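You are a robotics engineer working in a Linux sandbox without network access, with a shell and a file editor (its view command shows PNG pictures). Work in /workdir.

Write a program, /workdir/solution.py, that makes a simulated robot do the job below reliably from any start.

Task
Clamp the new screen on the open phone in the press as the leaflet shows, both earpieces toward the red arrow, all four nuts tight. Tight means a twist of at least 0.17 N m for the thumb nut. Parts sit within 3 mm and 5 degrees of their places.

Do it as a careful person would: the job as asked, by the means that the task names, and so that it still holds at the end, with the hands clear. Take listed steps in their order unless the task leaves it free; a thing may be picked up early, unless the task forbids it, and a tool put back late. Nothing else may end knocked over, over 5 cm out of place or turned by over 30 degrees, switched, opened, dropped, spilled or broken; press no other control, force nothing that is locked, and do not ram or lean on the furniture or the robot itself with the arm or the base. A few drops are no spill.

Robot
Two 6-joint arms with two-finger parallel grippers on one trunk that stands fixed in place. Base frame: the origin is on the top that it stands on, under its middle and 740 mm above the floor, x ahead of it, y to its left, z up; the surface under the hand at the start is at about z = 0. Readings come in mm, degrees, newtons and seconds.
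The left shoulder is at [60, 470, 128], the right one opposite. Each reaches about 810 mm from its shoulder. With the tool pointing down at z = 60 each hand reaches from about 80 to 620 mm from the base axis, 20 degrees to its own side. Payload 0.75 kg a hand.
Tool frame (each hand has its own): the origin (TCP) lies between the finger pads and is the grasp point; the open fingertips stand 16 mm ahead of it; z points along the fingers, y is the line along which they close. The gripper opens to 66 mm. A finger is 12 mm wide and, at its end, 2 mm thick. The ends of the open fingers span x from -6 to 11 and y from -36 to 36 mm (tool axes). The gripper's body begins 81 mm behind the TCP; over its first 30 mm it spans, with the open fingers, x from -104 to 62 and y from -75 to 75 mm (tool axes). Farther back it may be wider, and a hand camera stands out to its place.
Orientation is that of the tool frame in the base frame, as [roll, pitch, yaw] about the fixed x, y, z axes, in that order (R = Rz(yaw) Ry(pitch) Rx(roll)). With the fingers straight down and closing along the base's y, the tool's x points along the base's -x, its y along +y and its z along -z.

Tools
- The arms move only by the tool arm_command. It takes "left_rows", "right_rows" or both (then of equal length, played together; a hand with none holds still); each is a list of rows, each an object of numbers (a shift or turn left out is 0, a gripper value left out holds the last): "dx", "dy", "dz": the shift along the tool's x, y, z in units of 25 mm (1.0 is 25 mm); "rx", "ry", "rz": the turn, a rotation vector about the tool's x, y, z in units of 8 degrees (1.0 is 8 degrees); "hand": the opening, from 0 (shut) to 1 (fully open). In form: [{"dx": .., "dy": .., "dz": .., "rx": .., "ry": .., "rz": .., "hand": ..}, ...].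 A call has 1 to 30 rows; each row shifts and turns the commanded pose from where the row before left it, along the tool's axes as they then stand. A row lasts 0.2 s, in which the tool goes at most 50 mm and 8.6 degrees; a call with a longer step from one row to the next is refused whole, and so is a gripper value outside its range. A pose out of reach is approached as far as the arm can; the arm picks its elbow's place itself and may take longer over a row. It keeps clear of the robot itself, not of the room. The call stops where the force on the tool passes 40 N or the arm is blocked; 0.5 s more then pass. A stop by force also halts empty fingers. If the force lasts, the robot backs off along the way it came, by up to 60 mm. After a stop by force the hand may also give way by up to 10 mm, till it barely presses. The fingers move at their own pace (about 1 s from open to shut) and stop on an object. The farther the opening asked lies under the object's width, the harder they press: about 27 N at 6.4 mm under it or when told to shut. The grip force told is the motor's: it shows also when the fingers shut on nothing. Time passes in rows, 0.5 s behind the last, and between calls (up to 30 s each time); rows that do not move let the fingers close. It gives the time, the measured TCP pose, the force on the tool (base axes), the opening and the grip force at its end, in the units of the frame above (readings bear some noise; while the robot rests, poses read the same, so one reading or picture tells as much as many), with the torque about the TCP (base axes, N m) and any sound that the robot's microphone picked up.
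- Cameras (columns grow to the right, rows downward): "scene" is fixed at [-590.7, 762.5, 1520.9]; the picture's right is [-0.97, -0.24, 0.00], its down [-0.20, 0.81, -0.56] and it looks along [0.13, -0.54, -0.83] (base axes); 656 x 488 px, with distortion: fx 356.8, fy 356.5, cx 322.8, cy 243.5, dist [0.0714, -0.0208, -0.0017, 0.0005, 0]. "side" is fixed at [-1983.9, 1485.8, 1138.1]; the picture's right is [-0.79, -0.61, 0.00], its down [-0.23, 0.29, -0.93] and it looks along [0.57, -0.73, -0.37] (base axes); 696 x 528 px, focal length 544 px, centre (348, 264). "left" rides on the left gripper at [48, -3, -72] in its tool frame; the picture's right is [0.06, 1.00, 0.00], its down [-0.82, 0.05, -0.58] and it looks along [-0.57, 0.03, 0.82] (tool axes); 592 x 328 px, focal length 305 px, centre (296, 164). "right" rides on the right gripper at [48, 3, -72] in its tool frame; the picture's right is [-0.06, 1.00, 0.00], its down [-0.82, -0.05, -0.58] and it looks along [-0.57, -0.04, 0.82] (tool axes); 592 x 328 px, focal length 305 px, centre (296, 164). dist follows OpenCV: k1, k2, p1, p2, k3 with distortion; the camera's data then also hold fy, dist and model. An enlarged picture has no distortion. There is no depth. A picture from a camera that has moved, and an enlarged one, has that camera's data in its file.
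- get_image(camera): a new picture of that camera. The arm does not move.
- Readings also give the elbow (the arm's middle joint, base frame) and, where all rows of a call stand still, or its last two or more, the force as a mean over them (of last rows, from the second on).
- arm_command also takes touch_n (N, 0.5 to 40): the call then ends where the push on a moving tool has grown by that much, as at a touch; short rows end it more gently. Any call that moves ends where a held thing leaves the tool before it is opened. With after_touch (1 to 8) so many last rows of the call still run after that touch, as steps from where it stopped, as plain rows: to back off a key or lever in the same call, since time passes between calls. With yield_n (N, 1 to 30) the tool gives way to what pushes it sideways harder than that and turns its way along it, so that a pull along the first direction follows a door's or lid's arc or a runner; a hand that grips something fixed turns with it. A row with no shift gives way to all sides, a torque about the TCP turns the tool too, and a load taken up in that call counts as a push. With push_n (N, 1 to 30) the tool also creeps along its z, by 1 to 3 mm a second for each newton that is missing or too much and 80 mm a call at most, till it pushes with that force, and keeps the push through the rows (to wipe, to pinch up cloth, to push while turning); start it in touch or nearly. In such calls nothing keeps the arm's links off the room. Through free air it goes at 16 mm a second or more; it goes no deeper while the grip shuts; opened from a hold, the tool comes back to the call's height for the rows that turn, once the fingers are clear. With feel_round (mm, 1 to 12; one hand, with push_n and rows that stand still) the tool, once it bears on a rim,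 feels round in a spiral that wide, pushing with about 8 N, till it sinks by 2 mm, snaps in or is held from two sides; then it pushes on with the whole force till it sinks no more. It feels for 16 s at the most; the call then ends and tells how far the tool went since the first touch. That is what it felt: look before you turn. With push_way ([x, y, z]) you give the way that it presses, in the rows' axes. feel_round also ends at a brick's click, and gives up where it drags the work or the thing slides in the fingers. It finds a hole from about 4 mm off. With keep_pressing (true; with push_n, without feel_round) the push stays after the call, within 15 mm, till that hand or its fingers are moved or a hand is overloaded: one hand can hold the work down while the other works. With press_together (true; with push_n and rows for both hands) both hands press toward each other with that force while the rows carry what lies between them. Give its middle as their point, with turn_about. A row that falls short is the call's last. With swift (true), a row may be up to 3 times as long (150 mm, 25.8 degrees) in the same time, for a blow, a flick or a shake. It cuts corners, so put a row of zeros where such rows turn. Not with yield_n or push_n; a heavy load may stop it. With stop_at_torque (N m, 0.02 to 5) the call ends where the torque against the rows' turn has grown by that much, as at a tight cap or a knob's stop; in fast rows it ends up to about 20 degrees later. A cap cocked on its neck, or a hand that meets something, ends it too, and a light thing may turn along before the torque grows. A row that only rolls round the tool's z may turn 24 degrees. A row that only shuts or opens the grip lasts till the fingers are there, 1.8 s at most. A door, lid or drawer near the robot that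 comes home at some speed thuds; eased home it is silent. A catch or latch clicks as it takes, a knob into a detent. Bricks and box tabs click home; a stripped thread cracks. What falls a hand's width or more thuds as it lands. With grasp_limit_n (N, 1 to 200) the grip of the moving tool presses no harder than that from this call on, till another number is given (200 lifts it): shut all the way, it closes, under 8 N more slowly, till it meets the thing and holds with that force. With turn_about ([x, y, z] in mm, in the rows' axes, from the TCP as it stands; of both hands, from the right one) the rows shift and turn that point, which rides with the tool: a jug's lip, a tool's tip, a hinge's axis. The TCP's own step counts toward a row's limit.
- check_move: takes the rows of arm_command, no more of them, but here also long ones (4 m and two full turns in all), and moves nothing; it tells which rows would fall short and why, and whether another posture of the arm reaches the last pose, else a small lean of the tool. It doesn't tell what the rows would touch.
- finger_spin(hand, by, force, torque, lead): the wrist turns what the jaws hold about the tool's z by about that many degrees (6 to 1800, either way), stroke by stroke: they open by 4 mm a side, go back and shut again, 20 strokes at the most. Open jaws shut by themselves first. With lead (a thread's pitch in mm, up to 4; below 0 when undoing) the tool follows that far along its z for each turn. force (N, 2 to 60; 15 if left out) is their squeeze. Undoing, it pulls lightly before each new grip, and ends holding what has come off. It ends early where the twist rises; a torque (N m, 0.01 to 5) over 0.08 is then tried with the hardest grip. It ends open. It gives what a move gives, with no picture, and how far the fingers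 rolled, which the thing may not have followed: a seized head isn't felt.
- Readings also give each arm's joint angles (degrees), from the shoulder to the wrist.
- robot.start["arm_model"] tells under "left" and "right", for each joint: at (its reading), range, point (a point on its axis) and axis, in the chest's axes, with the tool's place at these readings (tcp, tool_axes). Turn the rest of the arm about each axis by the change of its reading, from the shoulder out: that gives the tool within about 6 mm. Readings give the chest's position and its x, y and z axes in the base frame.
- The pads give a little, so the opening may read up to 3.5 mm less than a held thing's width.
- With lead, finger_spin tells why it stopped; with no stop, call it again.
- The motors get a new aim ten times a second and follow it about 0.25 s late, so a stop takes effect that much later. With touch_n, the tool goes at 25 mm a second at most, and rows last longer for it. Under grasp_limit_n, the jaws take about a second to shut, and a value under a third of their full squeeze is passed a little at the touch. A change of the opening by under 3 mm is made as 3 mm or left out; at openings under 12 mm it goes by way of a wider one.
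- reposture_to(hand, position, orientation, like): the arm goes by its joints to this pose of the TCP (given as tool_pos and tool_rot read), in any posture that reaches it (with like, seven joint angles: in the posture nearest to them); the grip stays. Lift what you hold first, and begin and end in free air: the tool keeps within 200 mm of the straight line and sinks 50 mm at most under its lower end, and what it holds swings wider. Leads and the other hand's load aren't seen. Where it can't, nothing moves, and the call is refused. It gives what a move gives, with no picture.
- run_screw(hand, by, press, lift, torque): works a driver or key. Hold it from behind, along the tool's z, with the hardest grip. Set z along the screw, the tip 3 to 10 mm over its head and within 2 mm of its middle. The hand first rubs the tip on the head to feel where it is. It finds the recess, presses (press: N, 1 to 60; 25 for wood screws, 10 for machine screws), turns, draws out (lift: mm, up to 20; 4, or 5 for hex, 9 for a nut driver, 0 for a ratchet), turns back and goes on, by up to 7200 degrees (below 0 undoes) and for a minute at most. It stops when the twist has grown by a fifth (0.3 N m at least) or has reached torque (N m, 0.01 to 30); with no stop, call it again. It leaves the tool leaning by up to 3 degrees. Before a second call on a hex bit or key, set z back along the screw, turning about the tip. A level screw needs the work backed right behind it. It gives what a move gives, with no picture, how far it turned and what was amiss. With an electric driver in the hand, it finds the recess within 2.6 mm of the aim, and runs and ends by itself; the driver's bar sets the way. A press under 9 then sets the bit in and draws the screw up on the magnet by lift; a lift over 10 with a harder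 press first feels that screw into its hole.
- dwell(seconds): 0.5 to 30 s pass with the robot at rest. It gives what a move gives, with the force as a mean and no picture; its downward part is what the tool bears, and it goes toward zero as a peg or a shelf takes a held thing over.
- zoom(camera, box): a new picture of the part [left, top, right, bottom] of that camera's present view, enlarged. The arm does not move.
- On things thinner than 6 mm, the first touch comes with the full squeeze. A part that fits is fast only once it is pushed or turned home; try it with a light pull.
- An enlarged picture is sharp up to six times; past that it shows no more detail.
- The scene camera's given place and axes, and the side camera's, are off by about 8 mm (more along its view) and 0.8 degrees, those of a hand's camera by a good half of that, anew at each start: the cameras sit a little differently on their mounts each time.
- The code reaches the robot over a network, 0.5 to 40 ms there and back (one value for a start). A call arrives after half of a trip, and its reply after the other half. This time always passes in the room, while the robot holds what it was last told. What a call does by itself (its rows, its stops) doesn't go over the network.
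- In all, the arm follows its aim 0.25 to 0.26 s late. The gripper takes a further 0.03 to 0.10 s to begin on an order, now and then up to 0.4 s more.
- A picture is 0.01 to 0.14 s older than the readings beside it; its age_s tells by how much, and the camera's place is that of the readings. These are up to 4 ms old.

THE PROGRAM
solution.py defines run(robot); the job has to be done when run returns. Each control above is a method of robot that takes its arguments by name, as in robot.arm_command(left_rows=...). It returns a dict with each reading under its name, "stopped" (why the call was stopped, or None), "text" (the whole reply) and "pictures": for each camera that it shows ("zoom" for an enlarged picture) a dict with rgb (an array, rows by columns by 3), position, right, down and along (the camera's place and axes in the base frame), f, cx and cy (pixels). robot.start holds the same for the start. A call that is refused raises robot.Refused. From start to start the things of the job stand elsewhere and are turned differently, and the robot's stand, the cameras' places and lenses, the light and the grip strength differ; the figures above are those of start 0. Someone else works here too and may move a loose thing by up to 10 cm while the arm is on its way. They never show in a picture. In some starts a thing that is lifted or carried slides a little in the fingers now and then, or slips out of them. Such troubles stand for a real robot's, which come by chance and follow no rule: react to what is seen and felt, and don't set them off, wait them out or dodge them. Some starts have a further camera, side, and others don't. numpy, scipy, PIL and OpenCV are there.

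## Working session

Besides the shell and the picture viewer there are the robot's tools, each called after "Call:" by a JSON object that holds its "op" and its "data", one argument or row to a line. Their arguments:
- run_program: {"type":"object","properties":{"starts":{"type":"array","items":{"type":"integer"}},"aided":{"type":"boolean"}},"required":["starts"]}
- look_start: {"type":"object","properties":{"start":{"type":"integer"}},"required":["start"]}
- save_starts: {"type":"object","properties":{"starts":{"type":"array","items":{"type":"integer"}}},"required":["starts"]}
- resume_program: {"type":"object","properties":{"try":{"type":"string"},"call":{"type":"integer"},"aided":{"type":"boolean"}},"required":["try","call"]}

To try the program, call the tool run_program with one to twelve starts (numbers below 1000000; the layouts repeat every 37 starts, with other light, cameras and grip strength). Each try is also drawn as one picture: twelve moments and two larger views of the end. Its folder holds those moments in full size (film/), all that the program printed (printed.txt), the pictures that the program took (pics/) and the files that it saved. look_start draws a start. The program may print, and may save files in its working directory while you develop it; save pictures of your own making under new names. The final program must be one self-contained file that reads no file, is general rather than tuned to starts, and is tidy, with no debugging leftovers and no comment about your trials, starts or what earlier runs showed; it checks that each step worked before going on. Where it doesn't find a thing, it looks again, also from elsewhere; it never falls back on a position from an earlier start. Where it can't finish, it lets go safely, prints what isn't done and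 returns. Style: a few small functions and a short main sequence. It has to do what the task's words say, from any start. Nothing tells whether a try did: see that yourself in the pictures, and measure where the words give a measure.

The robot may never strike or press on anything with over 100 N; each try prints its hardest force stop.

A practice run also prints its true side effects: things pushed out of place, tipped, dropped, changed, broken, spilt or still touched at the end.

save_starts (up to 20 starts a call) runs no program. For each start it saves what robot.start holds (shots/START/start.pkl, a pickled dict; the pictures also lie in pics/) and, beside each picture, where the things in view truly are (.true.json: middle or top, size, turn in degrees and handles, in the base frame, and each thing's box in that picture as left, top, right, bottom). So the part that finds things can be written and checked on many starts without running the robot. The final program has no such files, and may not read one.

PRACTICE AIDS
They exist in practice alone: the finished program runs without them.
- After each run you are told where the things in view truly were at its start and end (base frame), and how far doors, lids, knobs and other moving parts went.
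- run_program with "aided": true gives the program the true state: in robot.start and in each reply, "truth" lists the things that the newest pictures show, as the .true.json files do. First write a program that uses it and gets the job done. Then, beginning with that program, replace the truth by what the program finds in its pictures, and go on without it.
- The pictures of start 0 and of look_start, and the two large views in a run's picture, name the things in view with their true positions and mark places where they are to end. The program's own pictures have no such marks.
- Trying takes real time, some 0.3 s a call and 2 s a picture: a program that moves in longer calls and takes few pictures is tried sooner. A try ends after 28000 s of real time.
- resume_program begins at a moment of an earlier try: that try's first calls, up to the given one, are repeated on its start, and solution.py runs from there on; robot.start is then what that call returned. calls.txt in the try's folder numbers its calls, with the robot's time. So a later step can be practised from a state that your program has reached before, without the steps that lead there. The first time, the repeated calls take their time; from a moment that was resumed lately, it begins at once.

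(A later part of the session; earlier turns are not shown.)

```bash
cd /workdir/dev; cat src/20_edges.py src/30_arm.py
```

```text
# ---------------------------------------------------------------- fitting shapes to pictures

class View:
    """A picture of a hand camera, with the readings that it was taken at."""

    def __init__(self, arm, picture, scale=1):
        self.arm, self.q, self.opening, scale = arm, arm.q, arm.opening, min(scale, 1)
        self.rgb = cv2.resize(picture['rgb'].astype(np.float32), None, fx=scale, fy=scale, interpolation=cv2.INTER_AREA)
        self.f, self.centre = scale * picture['f'], scale * np.array([picture['cx'], picture['cy']])
        self.blockers = []  # things that may stand in front of what is looked for
        self.size = np.array(self.rgb.shape[1::-1])
        self.place()

    def place(self):
        """Set the camera's pose by the arm's present calibration, and mask the fingers."""
        self.tool = self.arm.tool_at(self.q)
        self.pose = self.tool @ self.arm.mount
        self.free = np.ones(self.rgb.shape[:2], np.uint8)
        for side in (1, -1):
            self.hide(apply(self.tool, (FINGER_HULL + [0, self.opening / 2, 0]) * [1, side, 1]))

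    def hide(self, points):
        """Mask the convex body that these points span."""
        hull = cv2.convexHull(self.project(points).round().astype(np.int32))
        cv2.fillConvexPoly(self.free, hull, 0)
        cv2.polylines(self.free, [hull], True, 0, 5)

    def project(self, points):
        local = (points - self.pose[:3, 3]) @ self.pose[:3, :3]
        return local[..., :2] / np.maximum(local[..., 2:], 5) * self.f + self.centre

    def shows(self, pixels):
        at = np.clip(pixels, 3, self.size - 4)
        return (at == pixels).all(-1) & (self.free[at[..., 1].astype(int), at[..., 0].astype(int)] > 0)


def sample(image, pixels):
    grid = (pixels - .5).astype(np.float32)
    return cv2.remap(image, grid[..., 0], grid[..., 1], cv2.INTER_LINEAR, borderMode=cv2.BORDER_REPLICATE)


def outline_in(view, shape, frame):
    """Where a shape's edges should show: points, pixels, outward normals and colour steps."""
    points, tangents, outward, tints = np.split(shape(apply(inv(frame), view.pose[:3, 3])), 4, 1)
    pixels, ahead, outside = (view.project(apply(frame, points + .1 * d)) for d in (0, tangents, outward))
    normals = unit(ahead - pixels)[:, ::-1] * [1, -1]
    normals *= np.sign(((outside - pixels) * normals).sum(1, keepdims=True))
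    seen = view.shows(pixels)
    if view.blockers:
        places = apply(frame, points)
        rays = places + np.arange(2, 70, 2.5)[:, None, None] * unit(view.pose[:3, 3] - places)
        seen &= np.min([thing.distance(rays) for thing in view.blockers], axis=(0, 1)) > .8
    return points[seen], pixels[seen], normals[seen], tints[seen]


def edge_strength(view, pixels, normals, tints, reach):
    """Colour profiles across the expected edges, and how well each step in them matches."""
    steps = np.arange(-reach, reach + .01, .5)
    across = pixels[:, None] + steps[:, None] * normals[:, None]
    along = normals[:, None, ::-1] * [1, -1]
    profile = sum(sample(view.rgb, across + k * along) for k in (-1.2, 0, 1.2)) / 3
    slope = gaussian_filter1d(profile, 1.6, axis=1, order=1, mode='nearest') * 2
    signed = (slope * tints[:, None]).sum(2)
    strength = np.where(tints.any(1, keepdims=True), signed, norm(slope, axis=2) / 1.7)
    return steps, profile, slope, strength / np.sqrt(profile.mean(2) / 100 + .2)


def find_edges(view, pixels, normals, tints, reach):
    """For each expected edge: how far along its normal it lies, and whether one was found."""
    steps, profile, slope, strength = edge_strength(view, pixels, normals, tints, reach + 2)
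    peaks = (strength >= np.roll(strength, 1, 1)) & (strength >= np.roll(strength, -1, 1))
    best = (np.sqrt(np.maximum(strength, 0)) * peaks * np.exp(-(steps / reach) ** 2)).argmax(1)
    each = np.arange(len(best))
    light = ((profile / 255) ** GAMMA * slope[each, best][:, None]).sum(2)  # blur is even only in linear light
    rise = gaussian_filter1d(light, 1.6, axis=1, order=1, mode='nearest')
    top = np.where(abs(np.arange(len(steps)) - best[:, None]) <= 2, rise, -np.inf).argmax(1).clip(1, len(steps) - 2)
    a, b, c = (rise[each, top + k] for k in (-1, 0, 1))
    shift = steps[top] + .5 * np.clip(.5 * (a - c) / np.minimum(a - 2 * b + c, -1e-9), -1, 1)
    return shift, strength[each, best] > FAINTEST_EDGE


def pixel_slopes(view, frame, points, pixels, normals):
    """How far each edge moves in the picture per mm or degree that its shape moves."""
    nudged = [view.project(apply(frame @ pose(d[:3], d[3:]), points)) for d in np.eye(6) * .01]
    return ((np.array(nudged) - pixels) * normals).sum(2).T * 100


class Fit:
    """A shape's pose fitted to its edges in some views.

    doubt is the spread of the guess along and about the shape's own axes;
    match is the share of the edges that were found where they belong, worst that share in the poorest view.
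    """

    def __init__(self, shape, guess, views, doubt, reaches=(6, 4, 2.5, 2), search=True):
        self.shape, self.views, self.pose, self.match, self.worst, self.count = shape, views, guess, 0, 0, 0
        self.information = prior = np.diag(1 / np.asarray(doubt, float) ** 2)
        if search:
            self.search(np.asarray(doubt))
        for reach in reaches:
            parts = [self.equations(view, reach) for view in views]
            rows = np.vstack(parts)
            if len(rows) < 12:
                return
            slopes, shifts, found = rows[:, :6], rows[:, 6], rows[:, 7]
            moved, step = twist(inv(guess) @ self.pose), np.zeros(6)
            for width in reach * np.array([.7, .5, .35, .25, .2]):
                weights = found / (1 + ((shifts - slopes @ step) / width) ** 2) ** 2 / (EDGE_NOISE * reach / 2) ** 2
                self.information = slopes.T @ (slopes * weights[:, None]) + prior
                step = np.linalg.solve(self.information, slopes.T @ (weights * shifts) - prior @ moved)
            self.pose = self.pose @ pose(step[:3], step[3:])
        hits = [part[:, 7] * (abs(part[:, 6] - part[:, :6] @ step) < .9) for part in parts if len(part)]
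        self.count, self.worst = sum(map(np.sum, hits)), min(map(np.mean, hits))
        self.match = self.count / len(rows)

    def equations(self, view, reach):
        points, pixels, normals, tints = outline_in(view, self.shape, self.pose)
        if not len(points):
            return np.zeros((0, 8))
        return np.c_[(pixel_slopes(view, self.pose, points, pixels, normals), *find_edges(view, pixels, normals, tints, reach))]

    def search(self, doubt):
        """Move to where the shape lies on the strongest edges, out of ever closer clouds of poses."""
        slopes, strengths = [], []
        for view in self.views:
            points, pixels, normals, tints = outline_in(view, self.shape, self.pose)
            if len(points):
                slopes.append(pixel_slopes(view, self.pose, points, pixels, normals))
                strengths.append(edge_strength(view, pixels, normals, tints, SEARCH_REACH)[3])
        if not slopes:
            return
        slopes, strengths = np.vstack(slopes), np.clip(np.vstack(strengths), 0, 3 * FAINTEST_EDGE)
        cloud = np.random.default_rng(0).normal(size=(6000, 6)) * doubt
        moves = np.vstack([np.zeros(6), cloud])
        for blur, closer in ((5, .3), (3, .1), (2, .04), (1.5, 0)):
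            at = np.clip(2 * (moves @ slopes.T + SEARCH_REACH) + .5, 0, 4 * SEARCH_REACH).astype(int)
            score = gaussian_filter1d(strengths, blur, axis=1)[np.arange(len(slopes)), at].mean(1)
            best = moves[np.argsort(.04 * ((moves / doubt) ** 2).sum(1) - score)[:30]]
            moves = np.vstack([best, np.repeat(best, 80, 0) + closer * cloud[:80 * len(best)]])
        self.pose = self.pose @ pose(best[0, :3], best[0, 3:])

    @property
    def merit(self):
        """The match, less where it rests on few edges."""
        return self.match * self.count / (self.count + 6)


# ---------------------------------------------------------------- moving an arm

DOWN = pose(turn=(0, 180, 0))
FULL_OPENING, STRAIGHTEST_ELBOW = 66, 27
DESCENT = np.array([1, 1, 1, 1, -1, 1])  # the side from which each joint runs up to an exact pose
RUN_UP = DESCENT * [.45, .6, .6, .6, .6, .8]
FINEST_SCALE = 4.5  # pixels per mm


def tool_pose(readings, side):
    turn = Rotation.from_euler('xyz', readings[side + '_tool_rot'], degrees=True)
    return pose(readings[side + '_tool_pos'], turn.as_rotvec(degrees=True))


def camera_pose(picture):
    turn = Rotation.from_matrix(np.transpose([picture['right'], picture['down'], picture['along']]))
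    return pose(picture['position'], turn.as_rotvec(degrees=True))


class Arm:
    """One arm.  Poses are true ones; q (measured) and aim (commanded) are the motors' angles."""

    def __init__(self, robot, side):
        start = robot.start
        self.robot, self.side = robot, side
        self.links = Linkage(start['arm_model'][side], np.array(start['chest position']))
        self.stated_mount = inv(tool_pose(start, side)) @ camera_pose(start['pictures'][side])
        self.mount, self.offsets, self.base = self.stated_mount, np.zeros(6), np.eye(4)
        self.read(start)
        self.aim = self.q
        self.bias = np.zeros(6)  # what the aim needs on top of sag and friction, as learned on the way
        self.load = self.hold = None  # the thing in the hand, and its pose in the tool's frame

    def read(self, reply):
        self.reply = reply
        self.q = self.links.inverse(tool_pose(reply, self.side))
        self.opening = reply[self.side + '_opening']

    def heed(self, reply):
        """Take in the reply to a move; False if the move was cut short."""
        self.read(reply)
        if reply['stopped']:
            self.aim = self.q
            log('STOP', reply['stopped'][:90], self.tool[:3, 3], reply['clock'])
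            if self.load and 'left the tool' in reply['stopped']:
                raise Trouble('the %s slipped out of the fingers' % self.load.kind.name)
        if 'sound' in reply['text'].lower(): log('SOUND', [l for l in reply['text'].split('\n') if 'sound' in l.lower()])
        return not reply['stopped'] and 'short' not in reply['text']

    def tool_at(self, q):
        return self.base @ self.links.forward(q + self.offsets)

    def joints_for(self, tool):
        return self.links.inverse(inv(self.base) @ tool) - self.offsets

    @property
    def tool(self):
        return self.tool_at(self.q)

    def reaches(self, tool):
        q = self.joints_for(tool)
        low, high = self.links.limits
        straight = np.minimum(q[..., 2], q[..., 2] + self.offsets[2]) < STRAIGHTEST_ELBOW
        return ((q > low + 8) & (q < high - 8)).all(-1) & ~straight & (q[..., 4] > 15) & (abs(q[..., 3]) < 80)

    def aim_for(self, q, way):
        """The aim that brings the joints to q against their sag and friction, going this way."""
        lever = (2 * self.links.upper * np.sin(np.radians(q[1] + self.links.crank))
                 + 1.3 * self.links.fore * np.sin(np.radians(q[1] + q[2])))
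        sag = np.array([0, -.1 - .00175 * lever, -.28, 0, -.1, .1])
        play = np.array([.14, .62 + .00085 * abs(lever), .5, .17, .22, .25])
        return q + sag + way * play

    def jump(self, aim):
        """Set the aim outright.  Over a short way this lands more exactly than rows do."""
        goal = self.links.forward(aim)
        turn = Rotation.from_matrix(goal[:3, :3]).as_euler('xyz', degrees=True)
        try:
            reply = self.robot.reposture_to(hand=self.side, position=goal[:3, 3].tolist(), orientation=turn.tolist(),
                                            like=list(self.reply[self.side + '_joint angles']))
        except self.robot.Refused as e:
            log('JUMP REFUSED', e)
            reply = self.robot.arm_command(**{self.side + '_rows': self.rows([aim])[:30]})
        self.aim = aim
        self.heed(reply)

    def sync(self):
        """Stay, and make the aim known again after a call that moved it."""
        self.aim = self.q
        self.jump(self.aim_for(self.q, 0))

    def rows(self, aims):
        """The rows that lead through these aims."""
        fine = [self.aim]
        for aim in aims:
            step = twist(inv(self.links.forward(fine[-1])) @ self.links.forward(aim))
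            fine += list(np.linspace(fine[-1], aim, 2 + int(max(norm(step[:3]) / 46, norm(step[3:]) / 8.2)))[1:])
        frames, self.aim = self.links.forward(np.array(fine)), fine[-1]
        steps = [twist(inv(a) @ b) / [25, 25, 25, 8, 8, 8] for a, b in zip(frames, frames[1:])]
        return [dict(zip(('dx', 'dy', 'dz', 'rx', 'ry', 'rz'), step.tolist())) for step in steps]

    def play(self, rows, **limits):
        """False if the robot stopped on the way."""
        for first in range(0, len(rows), 30):
            if not self.heed(self.robot.arm_command(**{self.side + '_rows': rows[first:first + 30]}, **limits)):
                if not self.reply['stopped']: log('SHORT', tail(self.reply))
                self.sync()
                return False
        return True

    def roll(self, degrees, **limits):
        """Turn the last joint alone; False if the robot stopped on the way."""
        count = 1 + int(abs(degrees) / 23.9)
        self.aim = self.aim + degrees * np.eye(6)[5]
        return self.play([dict(rz=float(degrees) / count / 8)] * count, **limits)

    def follow(self, path, opening=None):
        """Take the joints through a list of angles; False if the robot stopped on the way."""
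        aims, before, way = [], self.q, np.zeros(6)
        for q in path:
            way = np.where(abs(q - before) > .04, np.sign(q - before), way)
            aims.append(self.aim_for(q, way))
            before = q
        rows = self.rows(aims)
        if opening is not None:
            rows[0]['hand'] = min(opening / FULL_OPENING, 1)
        return self.play(rows)

    def rest(self):
        """Let the arm come to rest where it is, with no joint on the point of slipping."""
        self.follow([self.q])

    def set_fingers(self, opening):
        self.rest()
        self.play([dict(hand=min(opening / FULL_OPENING, 1))])

    def leaned(self, tool):
        """The pose, leaned outward as far as the arm needs to reach it."""
        axis = np.cross(unit((tool[:3, 3] - self.links.shoulder) * [1, 1, 0]), UP)
        options = np.array([pose(turn=axis * lean) @ tool for lean in range(31)])
        options[:, :3, 3] = tool[:3, 3]
        return options[self.reaches(options).argmax()]

    def course(self, start, goal, pace=40):
        """The joints' angles from pose to pose, by pace mm a row, never lower than the straight way."""
        first, last = self.joints_for(start), self.joints_for(goal)
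        count = 1 + int(max(norm(goal[:3, 3] - start[:3, 3]) / pace, abs(last - first).max() / 16))
        frames = self.tool_at(np.linspace(first, last, count + 1)[1:])
        line = np.linspace(start[:3, 3], goal[:3, 3], count + 1)[1:]
        if apart(start, goal) < 80:
            frames[:, :3, 3] = line
        else:
            frames[:, 2, 3] = np.maximum(frames[:, 2, 3], line[:, 2])
        return list(self.joints_for(frames))

    def glide(self, goal, pace=40, opening=None):
        return self.follow(self.course(self.tool, goal, pace), opening)

    def rise(self, height, pace=3):
        return self.glide(raised(self.tool, height), pace)

    def step(self, tool):
        """Make one exact move down to a pose; returns how far each joint is from there."""
        q = self.joints_for(tool)
        self.jump(self.aim_for(q, DESCENT) + self.bias)
        self.read(self.robot.dwell(seconds=.5))
        return q - self.q

    def learn(self, lag):
        self.bias = np.clip(self.bias + lag, -.7, .7)

    def hover(self, goal, within, point=np.zeros(3)):
        """Come down on a pose in free air, until a point of the tool meets its place."""
        for attempt in range(7):
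            self.jump(self.aim_for(self.joints_for(goal) - RUN_UP, -DESCENT))
            lag = self.step(goal)
            miss = apply(goal, point) - apply(self.tool, point)
            log('   hover', miss, 'lag', lag, 'bias', self.bias)
            if norm(miss[:2]) < within * (1 + attempt / 5) and abs(miss[2]) < 1.2:
                return
            self.learn(lag * (.5 if attempt else .9))
        if norm(miss[:2]) > 3 or abs(miss[2]) > 7:
            raise Trouble('the %s hand does not get to its place' % self.side)

    def sink(self, goal, stride=7):
        """Go straight down to a pose in steps; False if something is in the way."""
        height = self.tool[2, 3] - goal[2, 3]
        for left in np.linspace(height, 0, 2 + int(abs(height) / stride))[1:]:
            lag = self.step(raised(goal, left))
            short = self.tool[2, 3] - goal[2, 3] - left
            log('   sink', round(left, 1), (raised(goal, left) - self.tool)[:3, 3], self.reply[self.side + '_contact_force'])
            if short > 5:
                return False
            if short < 2.2:
                self.learn(lag * [0, .3, .3, 0, .3, 0])
        if short > 2.2:
            self.step(raised(goal, -2.5))
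        return self.tool[2, 3] - goal[2, 3] < 2.2

    def picture(self):
        self.rest()
        return View(self, self.robot.get_image(camera=self.side)['pictures'][self.side])

    def close_up(self, points):
        """An enlarged picture that shows these points."""
        self.rest()
        whole = View(self, self.robot.start['pictures'][self.side])
        pixels = np.clip(whole.project(points), 0, whole.size)
        half = whole.size / 2 * np.clip((np.ptp(pixels, axis=0) / whole.size).max(), 1 / 4, 1)
        middle = np.clip((pixels.min(0) + pixels.max(0)) / 2, half, whole.size - half)
        box = [int(round(edge)) for edge in np.r_[middle - half, middle + half]]
        picture = self.robot.zoom(camera=self.side, box=box)['pictures']['zoom']
        return View(self, picture, FINEST_SCALE * norm(points.mean(0) - whole.pose[:3, 3]) / picture['f'])
```

```bash
cd /workdir/dev; cat src/40_calibrate.py src/50_world.py src/55_search.py src/60_bench.py
```

```text
# ---------------------------------------------------------------- calibration

def sight(shape, guess, view, doubt):
    """A shape's pose as one view's camera sees it, and the weights for errors against that."""
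    rough = Fit(shape, guess, [view], doubt, (9, 6, 4))
    fit = Fit(shape, rough.pose, [view], np.array(doubt) * 3, (4, 2.5, 2), search=False)
    spread = inv(fit.information) + np.diag([.15, .15, .15, .04, .04, .04]) ** 2
    return fit, (view, inv(view.pose) @ fit.pose, np.linalg.cholesky(inv(spread)).T)


def sight_press(view, press):
    """The sighting of the press in a view, or None."""
    fit, sighting = sight(press_shape, press, view, (12, 12, 6, 2.5, 2.5, 3))
    return sighting if fit.match > .75 and fit.count > 70 else None


def sight_fingers(views):
    """The sighting of the open fingers, which stand still while the rest blurs in the views' mean."""
    first = views[0]
    light = np.mean([(view.rgb / 255) ** GAMMA for view in views], 0)
    mean = View(first.arm, dict(rgb=light ** (1 / GAMMA) * 255, f=first.f, cx=first.centre[0], cy=first.centre[1]))
    mean.free[:] = 1
    fit, sighting = sight(finger_shape(np.mean([view.opening for view in views])), mean.tool, mean, (6, 6, 6, .35, .35, .35))
    return sighting if fit.match > .7 else None


def calibrate(press, sightings, fingers):
    """Fit the arms' joint offsets and camera mounts to their sightings; returns the press's pose."""
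    arms = list(sightings)
    doubt = np.r_[30, 30, 10, [1.2, 1.2, 1.2, 4, 4, 4, 5, 5, 5, .5, .5, .5, 1, 1, 1, .5, .5] * len(arms)]

    def adopt(x):
        for arm, part in zip(arms, x[3:].reshape(-1, 17)):
            arm.offsets, arm.mount = part[:6], pose(part[6:9], part[9:12]) @ arm.stated_mount
            arm.base = pose(arm.links.shoulder + part[12:15], (*part[15:], 0)) @ pose(-arm.links.shoulder)
        return flat(*press[:2, 3] + x[:2], PRESS_TOP, yaw_of(press) + x[2])

    def errors(x):
        at, result = adopt(x), [x / doubt]
        for arm in arms:
            views, seen, weights = zip(*sightings[arm])
            misses = inv(arm.tool_at(np.array([view.q for view in views])) @ arm.mount @ np.array(seen)) @ at
            misses = np.c_[misses[:, :3, 3], Rotation.from_matrix(misses[:, :3, :3]).as_rotvec(degrees=True)]
            result.append((np.array(weights) @ misses[..., None]).ravel())
            if fingers.get(arm):
                result.append(fingers[arm][2] @ twist(inv(arm.mount @ fingers[arm][1])))
        return np.concatenate(result)

    best = least_squares(errors, np.zeros(len(doubt)), x_scale=doubt)
    best = least_squares(errors, best.x, x_scale=doubt, loss='soft_l1', f_scale=2)
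    log('calibration', best.x, 'cost', best.cost, len(best.fun))
    return adopt(best.x)


def vantage(arm, point, yaw, pitch, roll, distance):
    """The tool's pose with a point at a distance from the camera, in the free middle of its picture."""
    tool = flat(yaw=yaw) @ DOWN @ pose(turn=(roll, pitch, 0))
    return pose(point - apply(tool @ arm.mount, distance * unit(np.array([0, -.2, 1])))) @ tool


def bearing(arm, point):
    x, y = point[:2] - arm.links.shoulder[:2]
    return np.degrees(np.arctan2(y, x))


def calibration_poses(arm, press, count=9):
    """Poses that look at the press, as unlike each other as the arm can reach."""
    point = press[:3, 3]
    cases = np.array(list(itertools.product(range(-120, 121, 20), (-20, 0, 20), (-18, 0, 18), (175, 230))))
    poses = np.array([vantage(arm, point, bearing(arm, point) + yaw, *rest) for yaw, *rest in cases])
    x, y, z = poses[:, :3, 3].T
    good = arm.reaches(poses) & arm.reaches(raised(poses, 15)) & (z > 105) & (x < point[0] + 90) & (x > 165)
    cases, poses = cases[good] / [40, 20, 18, 70], poses[good]
    chosen = [norm(cases - [0, 0, 0, 2.5], axis=1).argmin()]
    while len(chosen) < count:
        chosen.append(norm(cases[:, None] - cases[chosen], axis=2).min(1).argmax())
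    return poses[sorted(chosen)]


# ---------------------------------------------------------------- things and the room they take

class Kind:
    """A kind of thing: its size, its looks, and how it is gripped."""

    def __init__(self, name, size, radius, shape=None, turns=(0, 180), hold=0, bite=0, count=1):
        self.name, self.size, self.radius, self.shape, self.count = name, np.array(size, float), radius, shape, count
        self.turns = np.array([flat(yaw=turn) for turn in turns])  # the turns that leave it the same
        self.hold, self.bite = hold, bite  # depth of the grip's middle, and how far the fingertips go past it

    def lying(self, roll=0, yaw=0):
        """The pose of one that is rolled over this far, with its middle at the origin."""
        return flat(yaw=yaw) @ pose(turn=(roll, 0, 0)) @ flat(z=self.size[2] / 2)


ROUND = range(0, 360, 30)
PIN = Kind('guide pin', (10, 10, 44), 5, pin_shape(42), ROUND, 12, 10, 4)
BED = Kind('bed', (121.5, 57.4, 8), 7, slab_shape(RED), hold=3, bite=3.8)
PHONE = Kind('phone', (121.5, 57.4, 8), 7, slab_shape(BLUE, marks=PHONE_MARKS), [0], 3, 3.8)
SCREEN = Kind('screen', (121.5, 57.4, 3), 7, slab_shape(ANY, marks=SCREEN_MARKS), [0], 1.5, 3)
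PAD = Kind('pad', (121.5, 57.4, 8), 7, slab_shape(GREEN), hold=3, bite=3.8)
PLATE = Kind('pressure plate', (121.5, 57.4, 8), 7, slab_shape(ANY), hold=3, bite=3.8)
BAR = Kind('clamp bar', (89.6, 17.6, 10), 2, BAR_TOP, hold=4, bite=4.5, count=2)
NUT = Kind('thumb nut', (25, 25, 14), 12.5, nut_shape, range(15, 360, 30), 4.5, 5.5, 4)
PARTS = [BED, PHONE, SCREEN, PAD, BAR, PLATE, NUT, PIN]
PRESS = Kind('press', (200, 120, PRESS_TOP), 6.5, press_shape, [0])
STUD = Kind('stud', (6, 6, STUD_HEIGHT), 3)
RACK = Kind('rack', (150, 80, 14), 4, face(oblong(150, 80, 4, 4, WOOD)))
TRAY = Kind('tray', (230, 220, 6), 4, face(oblong(230, 220, 4, 6, WOOD)))
LEAFLET = Kind('leaflet', (420, 328, 10), 0)
LEAFLET_SLOPE = pose(turn=(54, 0, 0)) @ flat(y=LEAFLET.size[1] / 2)  # from its foot to its middle
TRAY_RESTS = 14  # the parts lie on blocks of this height
RACK_HOLES = [(x, y, 34) for y in (20, -20) for x in (57, 19, -19, -57)]
TABLE = Kind('table', (4000, 4000, 100), 0)


class Thing:
    def __init__(self, kind, frame):
        self.kind, self.pose, self.seated = kind, frame, False

    def distance(self, points):
        """How far points are outside the thing (below zero: inside)."""
        half, radius = self.kind.size / 2, self.kind.radius
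        beyond = abs(apply(inv(self.pose), points) + half * UP) - half + [radius, radius, 0]
        beside = norm(np.maximum(beyond[..., :2], 0), axis=-1) + np.minimum(beyond[..., :2].max(-1), 0) - radius
        return np.hypot(np.maximum(beside, 0), np.maximum(beyond[..., 2], 0)) + np.minimum(np.maximum(beside, beyond[..., 2]), 0)

    @property
    def middle(self):
        return apply(self.pose, -self.kind.size[2] / 2 * UP)

    def points(self, margin=0):
        """Points on and in the box around the thing."""
        half = self.kind.size / 2
        return apply(self.pose, lattice(-half - margin, half + margin, 9) - half * UP)


def lattice(low, high, pitch):
    axes = [np.linspace(a, b, 2 + int((b - a) / pitch)) for a, b in zip(low, high)]
    return np.stack(np.meshgrid(*axes), -1).reshape(-1, 3)


def post(x, y, radius, height):
    return Thing(Kind('post', (2 * radius, 2 * radius, height), radius), flat(x, y, height))


TIP, PAD_MIDDLE = 16.4, 1.5
FINGER_SECTIONS = np.array([[-81, -40, 35, 42], [-45, -24, 28, 24], [-20, -9, 18, 13], [TIP, -5, 9, 2.5]])  # z, x, x, thickness
FINGER = np.vstack([lattice((back, 0, z), (front, thickness, z), 6 if z > -40 else 16) for z in np.r_[TIP:-40:-5, -45:-82:-12]
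                    for back, front, thickness in [[np.interp(z, *FINGER_SECTIONS[:, [0, k]].T) for k in (1, 2, 3)]]])
HAND = np.vstack([lattice((-108, -79, -111), (66, 79, -77), 18), lattice((32, -20, -77), (66, 20, -54), 18),
                  lattice((-45, -45, -240), (45, 45, -130), 30)])


def hand_points(opening):
    finger = FINGER + [0, opening / 2, 0]
    return np.vstack([finger, finger * [1, -1, 1], HAND])


def clearance(points, obstacles):
    """The least distance of points from the obstacles, up to 20 mm."""
    middle = points.mean(0)
    near = norm(points - middle, axis=1).max() + 20
    return min([thing.distance(points).min() for thing in obstacles if thing.distance(middle) < near] + [20])


# ---------------------------------------------------------------- searching pictures for things

CELL, DIRECTIONS = 2.5, 24
GROUND = np.stack(np.meshgrid(np.arange(-40, 700, CELL), np.arange(-660, 560, CELL), [0.], indexing='ij'), -1)[:, :, 0]


def sharpness(view, points):
    """How well a view shows these points of a level plane."""
    rays = points - view.pose[:3, 3]
    return (view.shows(view.project(points)) & (rays @ view.pose[:3, 2] > 20)) * -rays[..., 2] / (rays ** 2).sum(-1)


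class Chart:
    """The colour steps in one level plane, each cell as the two sharpest views show it."""

    def __init__(self, views, height):
        self.height, points = height, GROUND + height * UP
        weights = np.array([cv2.erode(sharpness(view, points).astype(np.float32), np.ones((3, 3))) for view in views])
        order = np.argsort(weights, 0)[:-3:-1]
        self.slopes = np.zeros((2, 3) + order.shape, np.float32)
        for number, view in enumerate(views):
            blur = max(CELL * view.f / (view.pose[2, 3] - height) / 3, .5)
            image = 2 * np.sqrt(sample(cv2.GaussianBlur(view.rgb, (0, 0), blur), view.project(points)) + 20)
            np.copyto(self.slopes, np.moveaxis(np.gradient(image, axis=(0, 1)), -1, 1)[:, :, None], where=order == number)
        weights = np.take_along_axis(weights, order, 0) ** 2
        self.weights = weights / (weights.sum(0) + 1e-12)

    def response(self, direction, *tint):
        """Where edges with this outward direction and colour step lie, from 0 to 255."""
        across, along = np.tensordot(np.float32(about(2, direction * 360 / DIRECTIONS).T[:2, :2]), self.slopes, 1)
        step = np.tensordot(np.float32(tint), across, 1) if any(tint) else abs(across).mean(0)
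        step = np.clip(step - abs(along).mean(0), 0, None)
        return np.pad(cv2.dilate(np.uint8(255 * (self.weights * step / (step + .35)).sum(0) + .5), np.ones((2, 2))), 100)

    def spots(self, shape, sweep, count):
        """The likeliest places of a shape, turned by up to sweep degrees: pairs of score and pose."""
        rows, response = shape(1e4 * UP + 1), functools.cache(self.response)
        rows = rows[::1 + len(rows) // 80]
        best, yaws = np.zeros((2,) + GROUND.shape[:2], np.float32)
        for yaw in np.arange(0, sweep, np.degrees(2 * CELL / norm(rows[:, :2], axis=1).max())):
            cells = (rows[:, :3] @ about(2, yaw).T / CELL + 100).round().astype(int)
            directions = ((np.degrees(np.arctan2(rows[:, 7], rows[:, 6])) + yaw) * DIRECTIONS / 360).round() % DIRECTIONS
            score = np.zeros(best.shape, np.uint16)
            for (i, j, _), direction, tint in zip(cells, directions, rows[:, 9:]):
                score += response(direction, *tint)[i:i + best.shape[0], j:j + best.shape[1]]
            yaws[score > best], best = yaw, np.maximum(best, score)
        peaks = np.argwhere(best == cv2.dilate(best, np.ones((9, 9))))
        peaks = peaks[np.argsort(-best[tuple(peaks.T)])[:count]]
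        return [(best[i, j] / 255 / len(rows), flat(*GROUND[i, j, :2] - CELL / 2, self.height, yaws[i, j])) for i, j in peaks]


# ---------------------------------------------------------------- planning

CRUISE = 100  # nothing that travels hangs lower than this
PITCHES = (0, -8, 8, -16, 16, -24, 24, -32, 32, -45, 45, -55, 55)


Move = collections.namedtuple('Move', 'arm grip opening target')


def grip_of(kind, pitch, bite, shift=0):
    """The tool's pose in the frame of a thing that it grips."""
    middle = 0 if kind is NUT and not pitch else PAD_MIDDLE
    return flat(shift, 0, -kind.hold) @ DOWN @ pose(turn=(0, pitch, 0)) @ flat(-middle, 0, bite - TIP)


class Bench:
    """The arms and all that stands around them."""

    def __init__(self, robot):
        self.robot = robot
        self.arms = [Arm(robot, side) for side in ('right', 'left')]
        self.press, self.studs, self.things, self.surveys = None, [], [], 0
        self.hints, self.ghosts = [], []  # where parts may stand, and finds that a close look did not bear out
        self.fixtures = [Thing(TABLE, flat()), post(0, 0, 52, 50), post(0, 0, 36, 100), post(0, 0, 26, 600)]
        for arm in self.arms:
            x, y, _ = arm.links.shoulder
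            self.fixtures += [post(x, y, 109, 20), post(x, y, 67, 170)]
            arm.home = flat(x + 260, y, 230) @ DOWN

    def loose(self, kind):
        return [thing for thing in self.things if thing.kind is kind and not thing.seated]

    def missing(self, kind):
        return kind.count - sum(thing.kind is kind for thing in self.things)

    def nearest(self, frame):
        return min(self.arms, key=lambda arm: norm(arm.links.shoulder - frame[:3, 3]))

    def vacant(self, place, kind=NUT):
        return not any(thing.kind is kind and thing.seated and apart(thing.pose, place) < 5 for thing in self.things)

    def tall(self):
        return [thing for thing in self.obstacles() if thing.kind is not TABLE and thing.points()[:, 2].max() > CRUISE - 10]

    def obstacles(self, but=None):
        return [thing for thing in self.fixtures + self.things if thing is not but and not any(thing is arm.load for arm in self.arms)]

    def strain(self, arm, tools):
        """How awkward poses are for an arm (infinite out of reach)."""
        q = arm.joints_for(tools)
        tilt = np.degrees(np.arccos(np.clip(-tools[..., 2, 2], -1, 1)))
        cost = tilt / 8 + abs(q[..., 5]) / 90 + np.maximum(50 - q[..., 2], 0) / 12
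        return np.where(arm.reaches(tools) & (tilt < 60) & (abs(tools[..., 2, 1]) < .3), cost, np.inf)

    def best_pose(self, arm, tools, lift, opening, obstacles):
        """Cost and index of the best among poses that the hand comes down to from lift mm above."""
        costs = np.maximum(self.strain(arm, tools), self.strain(arm, raised(tools, lift)))
        points, best = hand_points(opening), (np.inf, 0)
        for index in np.argsort(costs):
            if costs[index] >= best[0]:
                break
            hand = apply(tools[index], points)
            if clearance(hand, obstacles) > .7:
                best = min(best, (costs[index] + max(7 - clearance(hand + 6 * UP, obstacles), 0) / 2, index))
        return best

    def plan(self, thing, targets, lift, arms, upright=False):
        """The best move that carries a thing to one of these targets, or None.  upright: with the tool along its z."""
        kind, obstacles, width, best = thing.kind, self.obstacles(thing), thing.kind.size[1], (np.inf, None)
        lean = max(lean_of(thing.pose), lean_of(targets[0]))
        pitches = [0] if upright else PITCHES if lean < 15 else sorted(range(-174, 181, 6), key=abs)
        shifts = (0, 12, -12, 24, -24) if kind.size[0] > 50 else [0]
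        sets = [kind.turns] if len(kind.turns) > 1 else [kind.turns, kind.turns @ flat(yaw=180)]
        for shallow, gap, shift, pitch, arm, turns in itertools.product((0, 1.5, 3, 5, 8, 11), (6, 3.5), shifts, pitches, arms, sets):
            cost = abs(shift) / 5 + shallow / 3 + (6 - gap) / 3
            if cost + (abs(pitch) / 4 if lean < 15 else 0) >= best[0] or shallow > kind.bite + 2.5:
                continue
            grip, opening = grip_of(kind, pitch, kind.bite - shallow, shift), min(width + 2 * gap, FULL_OPENING)
            places = (targets[:, None] @ turns).reshape(-1, 4, 4)
            if cost + self.strain(arm, places @ grip).min() >= best[0]:
                continue
            take, i = self.best_pose(arm, thing.pose @ turns @ grip, min(lift, 15), opening, obstacles)
            if cost + take < best[0]:
                put, j = self.best_pose(arm, places @ grip, lift, width + 6, obstacles)
                if cost + take + put < best[0]:
                    best = cost + take + put, Move(arm, turns[i] @ grip, opening, places[j] @ inv(turns[i]))
        return best[1]

    def plan_aside(self, thing, arms):
        """The best move that sets a thing down in a free place near the press, as upright as it can, or None."""
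        kind, spots = thing.kind, lattice((110, -420, 10), (410, 300, 10), 20)[::2]
        room = np.min([other.distance(spots) for other in self.obstacles(thing) if other.kind is not TABLE], 0)
        spots = spots[(room > norm(kind.size[:2]) / 2 + 22) & (norm(spots - thing.middle, axis=1) > 35)] * [1, 1, 0]
        shoulder = self.nearest(next((stud for stud in self.studs if self.vacant(stud)), self.press) if kind is NUT else self.press).links.shoulder
        spots = spots[np.argsort(np.maximum(norm(spots - shoulder, axis=1), 500) + norm(spots - thing.middle, axis=1) / 4)]
        roll = 90 if lean_of(thing.pose) > 115 else 0
        height = (kind.size[1] - .8 if roll else kind.size[2]) / 2
        for batch in np.array_split(spots[:80], 8):
            targets = [pose(spot + height * UP) @ kind.lying(roll, yaw) @ kind.turns[0]
                       for spot in batch for yaw in range(0, 360 if roll else 180 if kind.size[0] > 50 else 1, 30)]
            move = targets and self.plan(thing, np.array(targets), 15, arms)
            if move:
                return move

    # ------------------------------------------------------------ moving about

    def outline(self, arm, opening=None):
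        """Points of the hand and its load, in the tool's frame."""
        points = hand_points(max(opening or 0, arm.opening))
        return np.vstack([points, Thing(arm.load.kind, arm.hold).points()]) if arm.load else points

    def travel(self, arm, goal, opening=None):
        """Go up, across and down to a pose; the other arm makes room first."""
        for other in self.arms:
            if other is not arm and apart(other.tool, other.home) > 30:
                self.cross(other, other.home)
        self.cross(arm, goal, opening)

    def cross(self, arm, goal, opening=None):
        points, tall = self.outline(arm, opening), self.tall()
        start, end = (arm.leaned(raised(tool, max(CRUISE - apply(tool, points)[:, 2].min(), 0))) for tool in (arm.tool, goal))
        if start[2, 3] > arm.tool[2, 3] + 3:
            arm.glide(start, 20)
        hubs = [pose(arm.links.shoulder * [1, .55, 0] + [190, 0, max(tool[2, 3], 160)] - tool[:3, 3]) @ tool for tool in (start, end)]
        courses = [sum((arm.course(a, b) for a, b in zip(stops, stops[1:])), [])
                   for stops in ([start, end], [start, hubs[0], end], [start, hubs[1], end], [start, *hubs, end])]
        rooms = [min(clearance(apply(arm.tool_at(q), points), tall) for q in course) for course in courses[:1]]
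        if rooms[0] < 15:
            rooms += [min(clearance(apply(arm.tool_at(q), points), tall) for q in course) - 3 for course in courses[1:]]
            log('   rooms', np.array(rooms))
        if not (arm.follow(courses[np.argmax(rooms)], opening) and (end is goal or arm.glide(goal, 15))):
            raise Trouble('the %s arm was stopped on its way' % arm.side)

    def vantages(self, arm, point, distance=190):
        cases = itertools.product(range(-150, 151, 30), (0, -15, 15, -30), (0,))
        tools = np.array([vantage(arm, point, bearing(arm, point) + yaw, pitch, roll, distance) for yaw, pitch, roll in cases])
        points, obstacles = self.outline(arm, FULL_OPENING), self.obstacles()
        return np.array([tool for tool in tools[arm.reaches(tools)] if clearance(apply(tool, points), obstacles) > 10])
```

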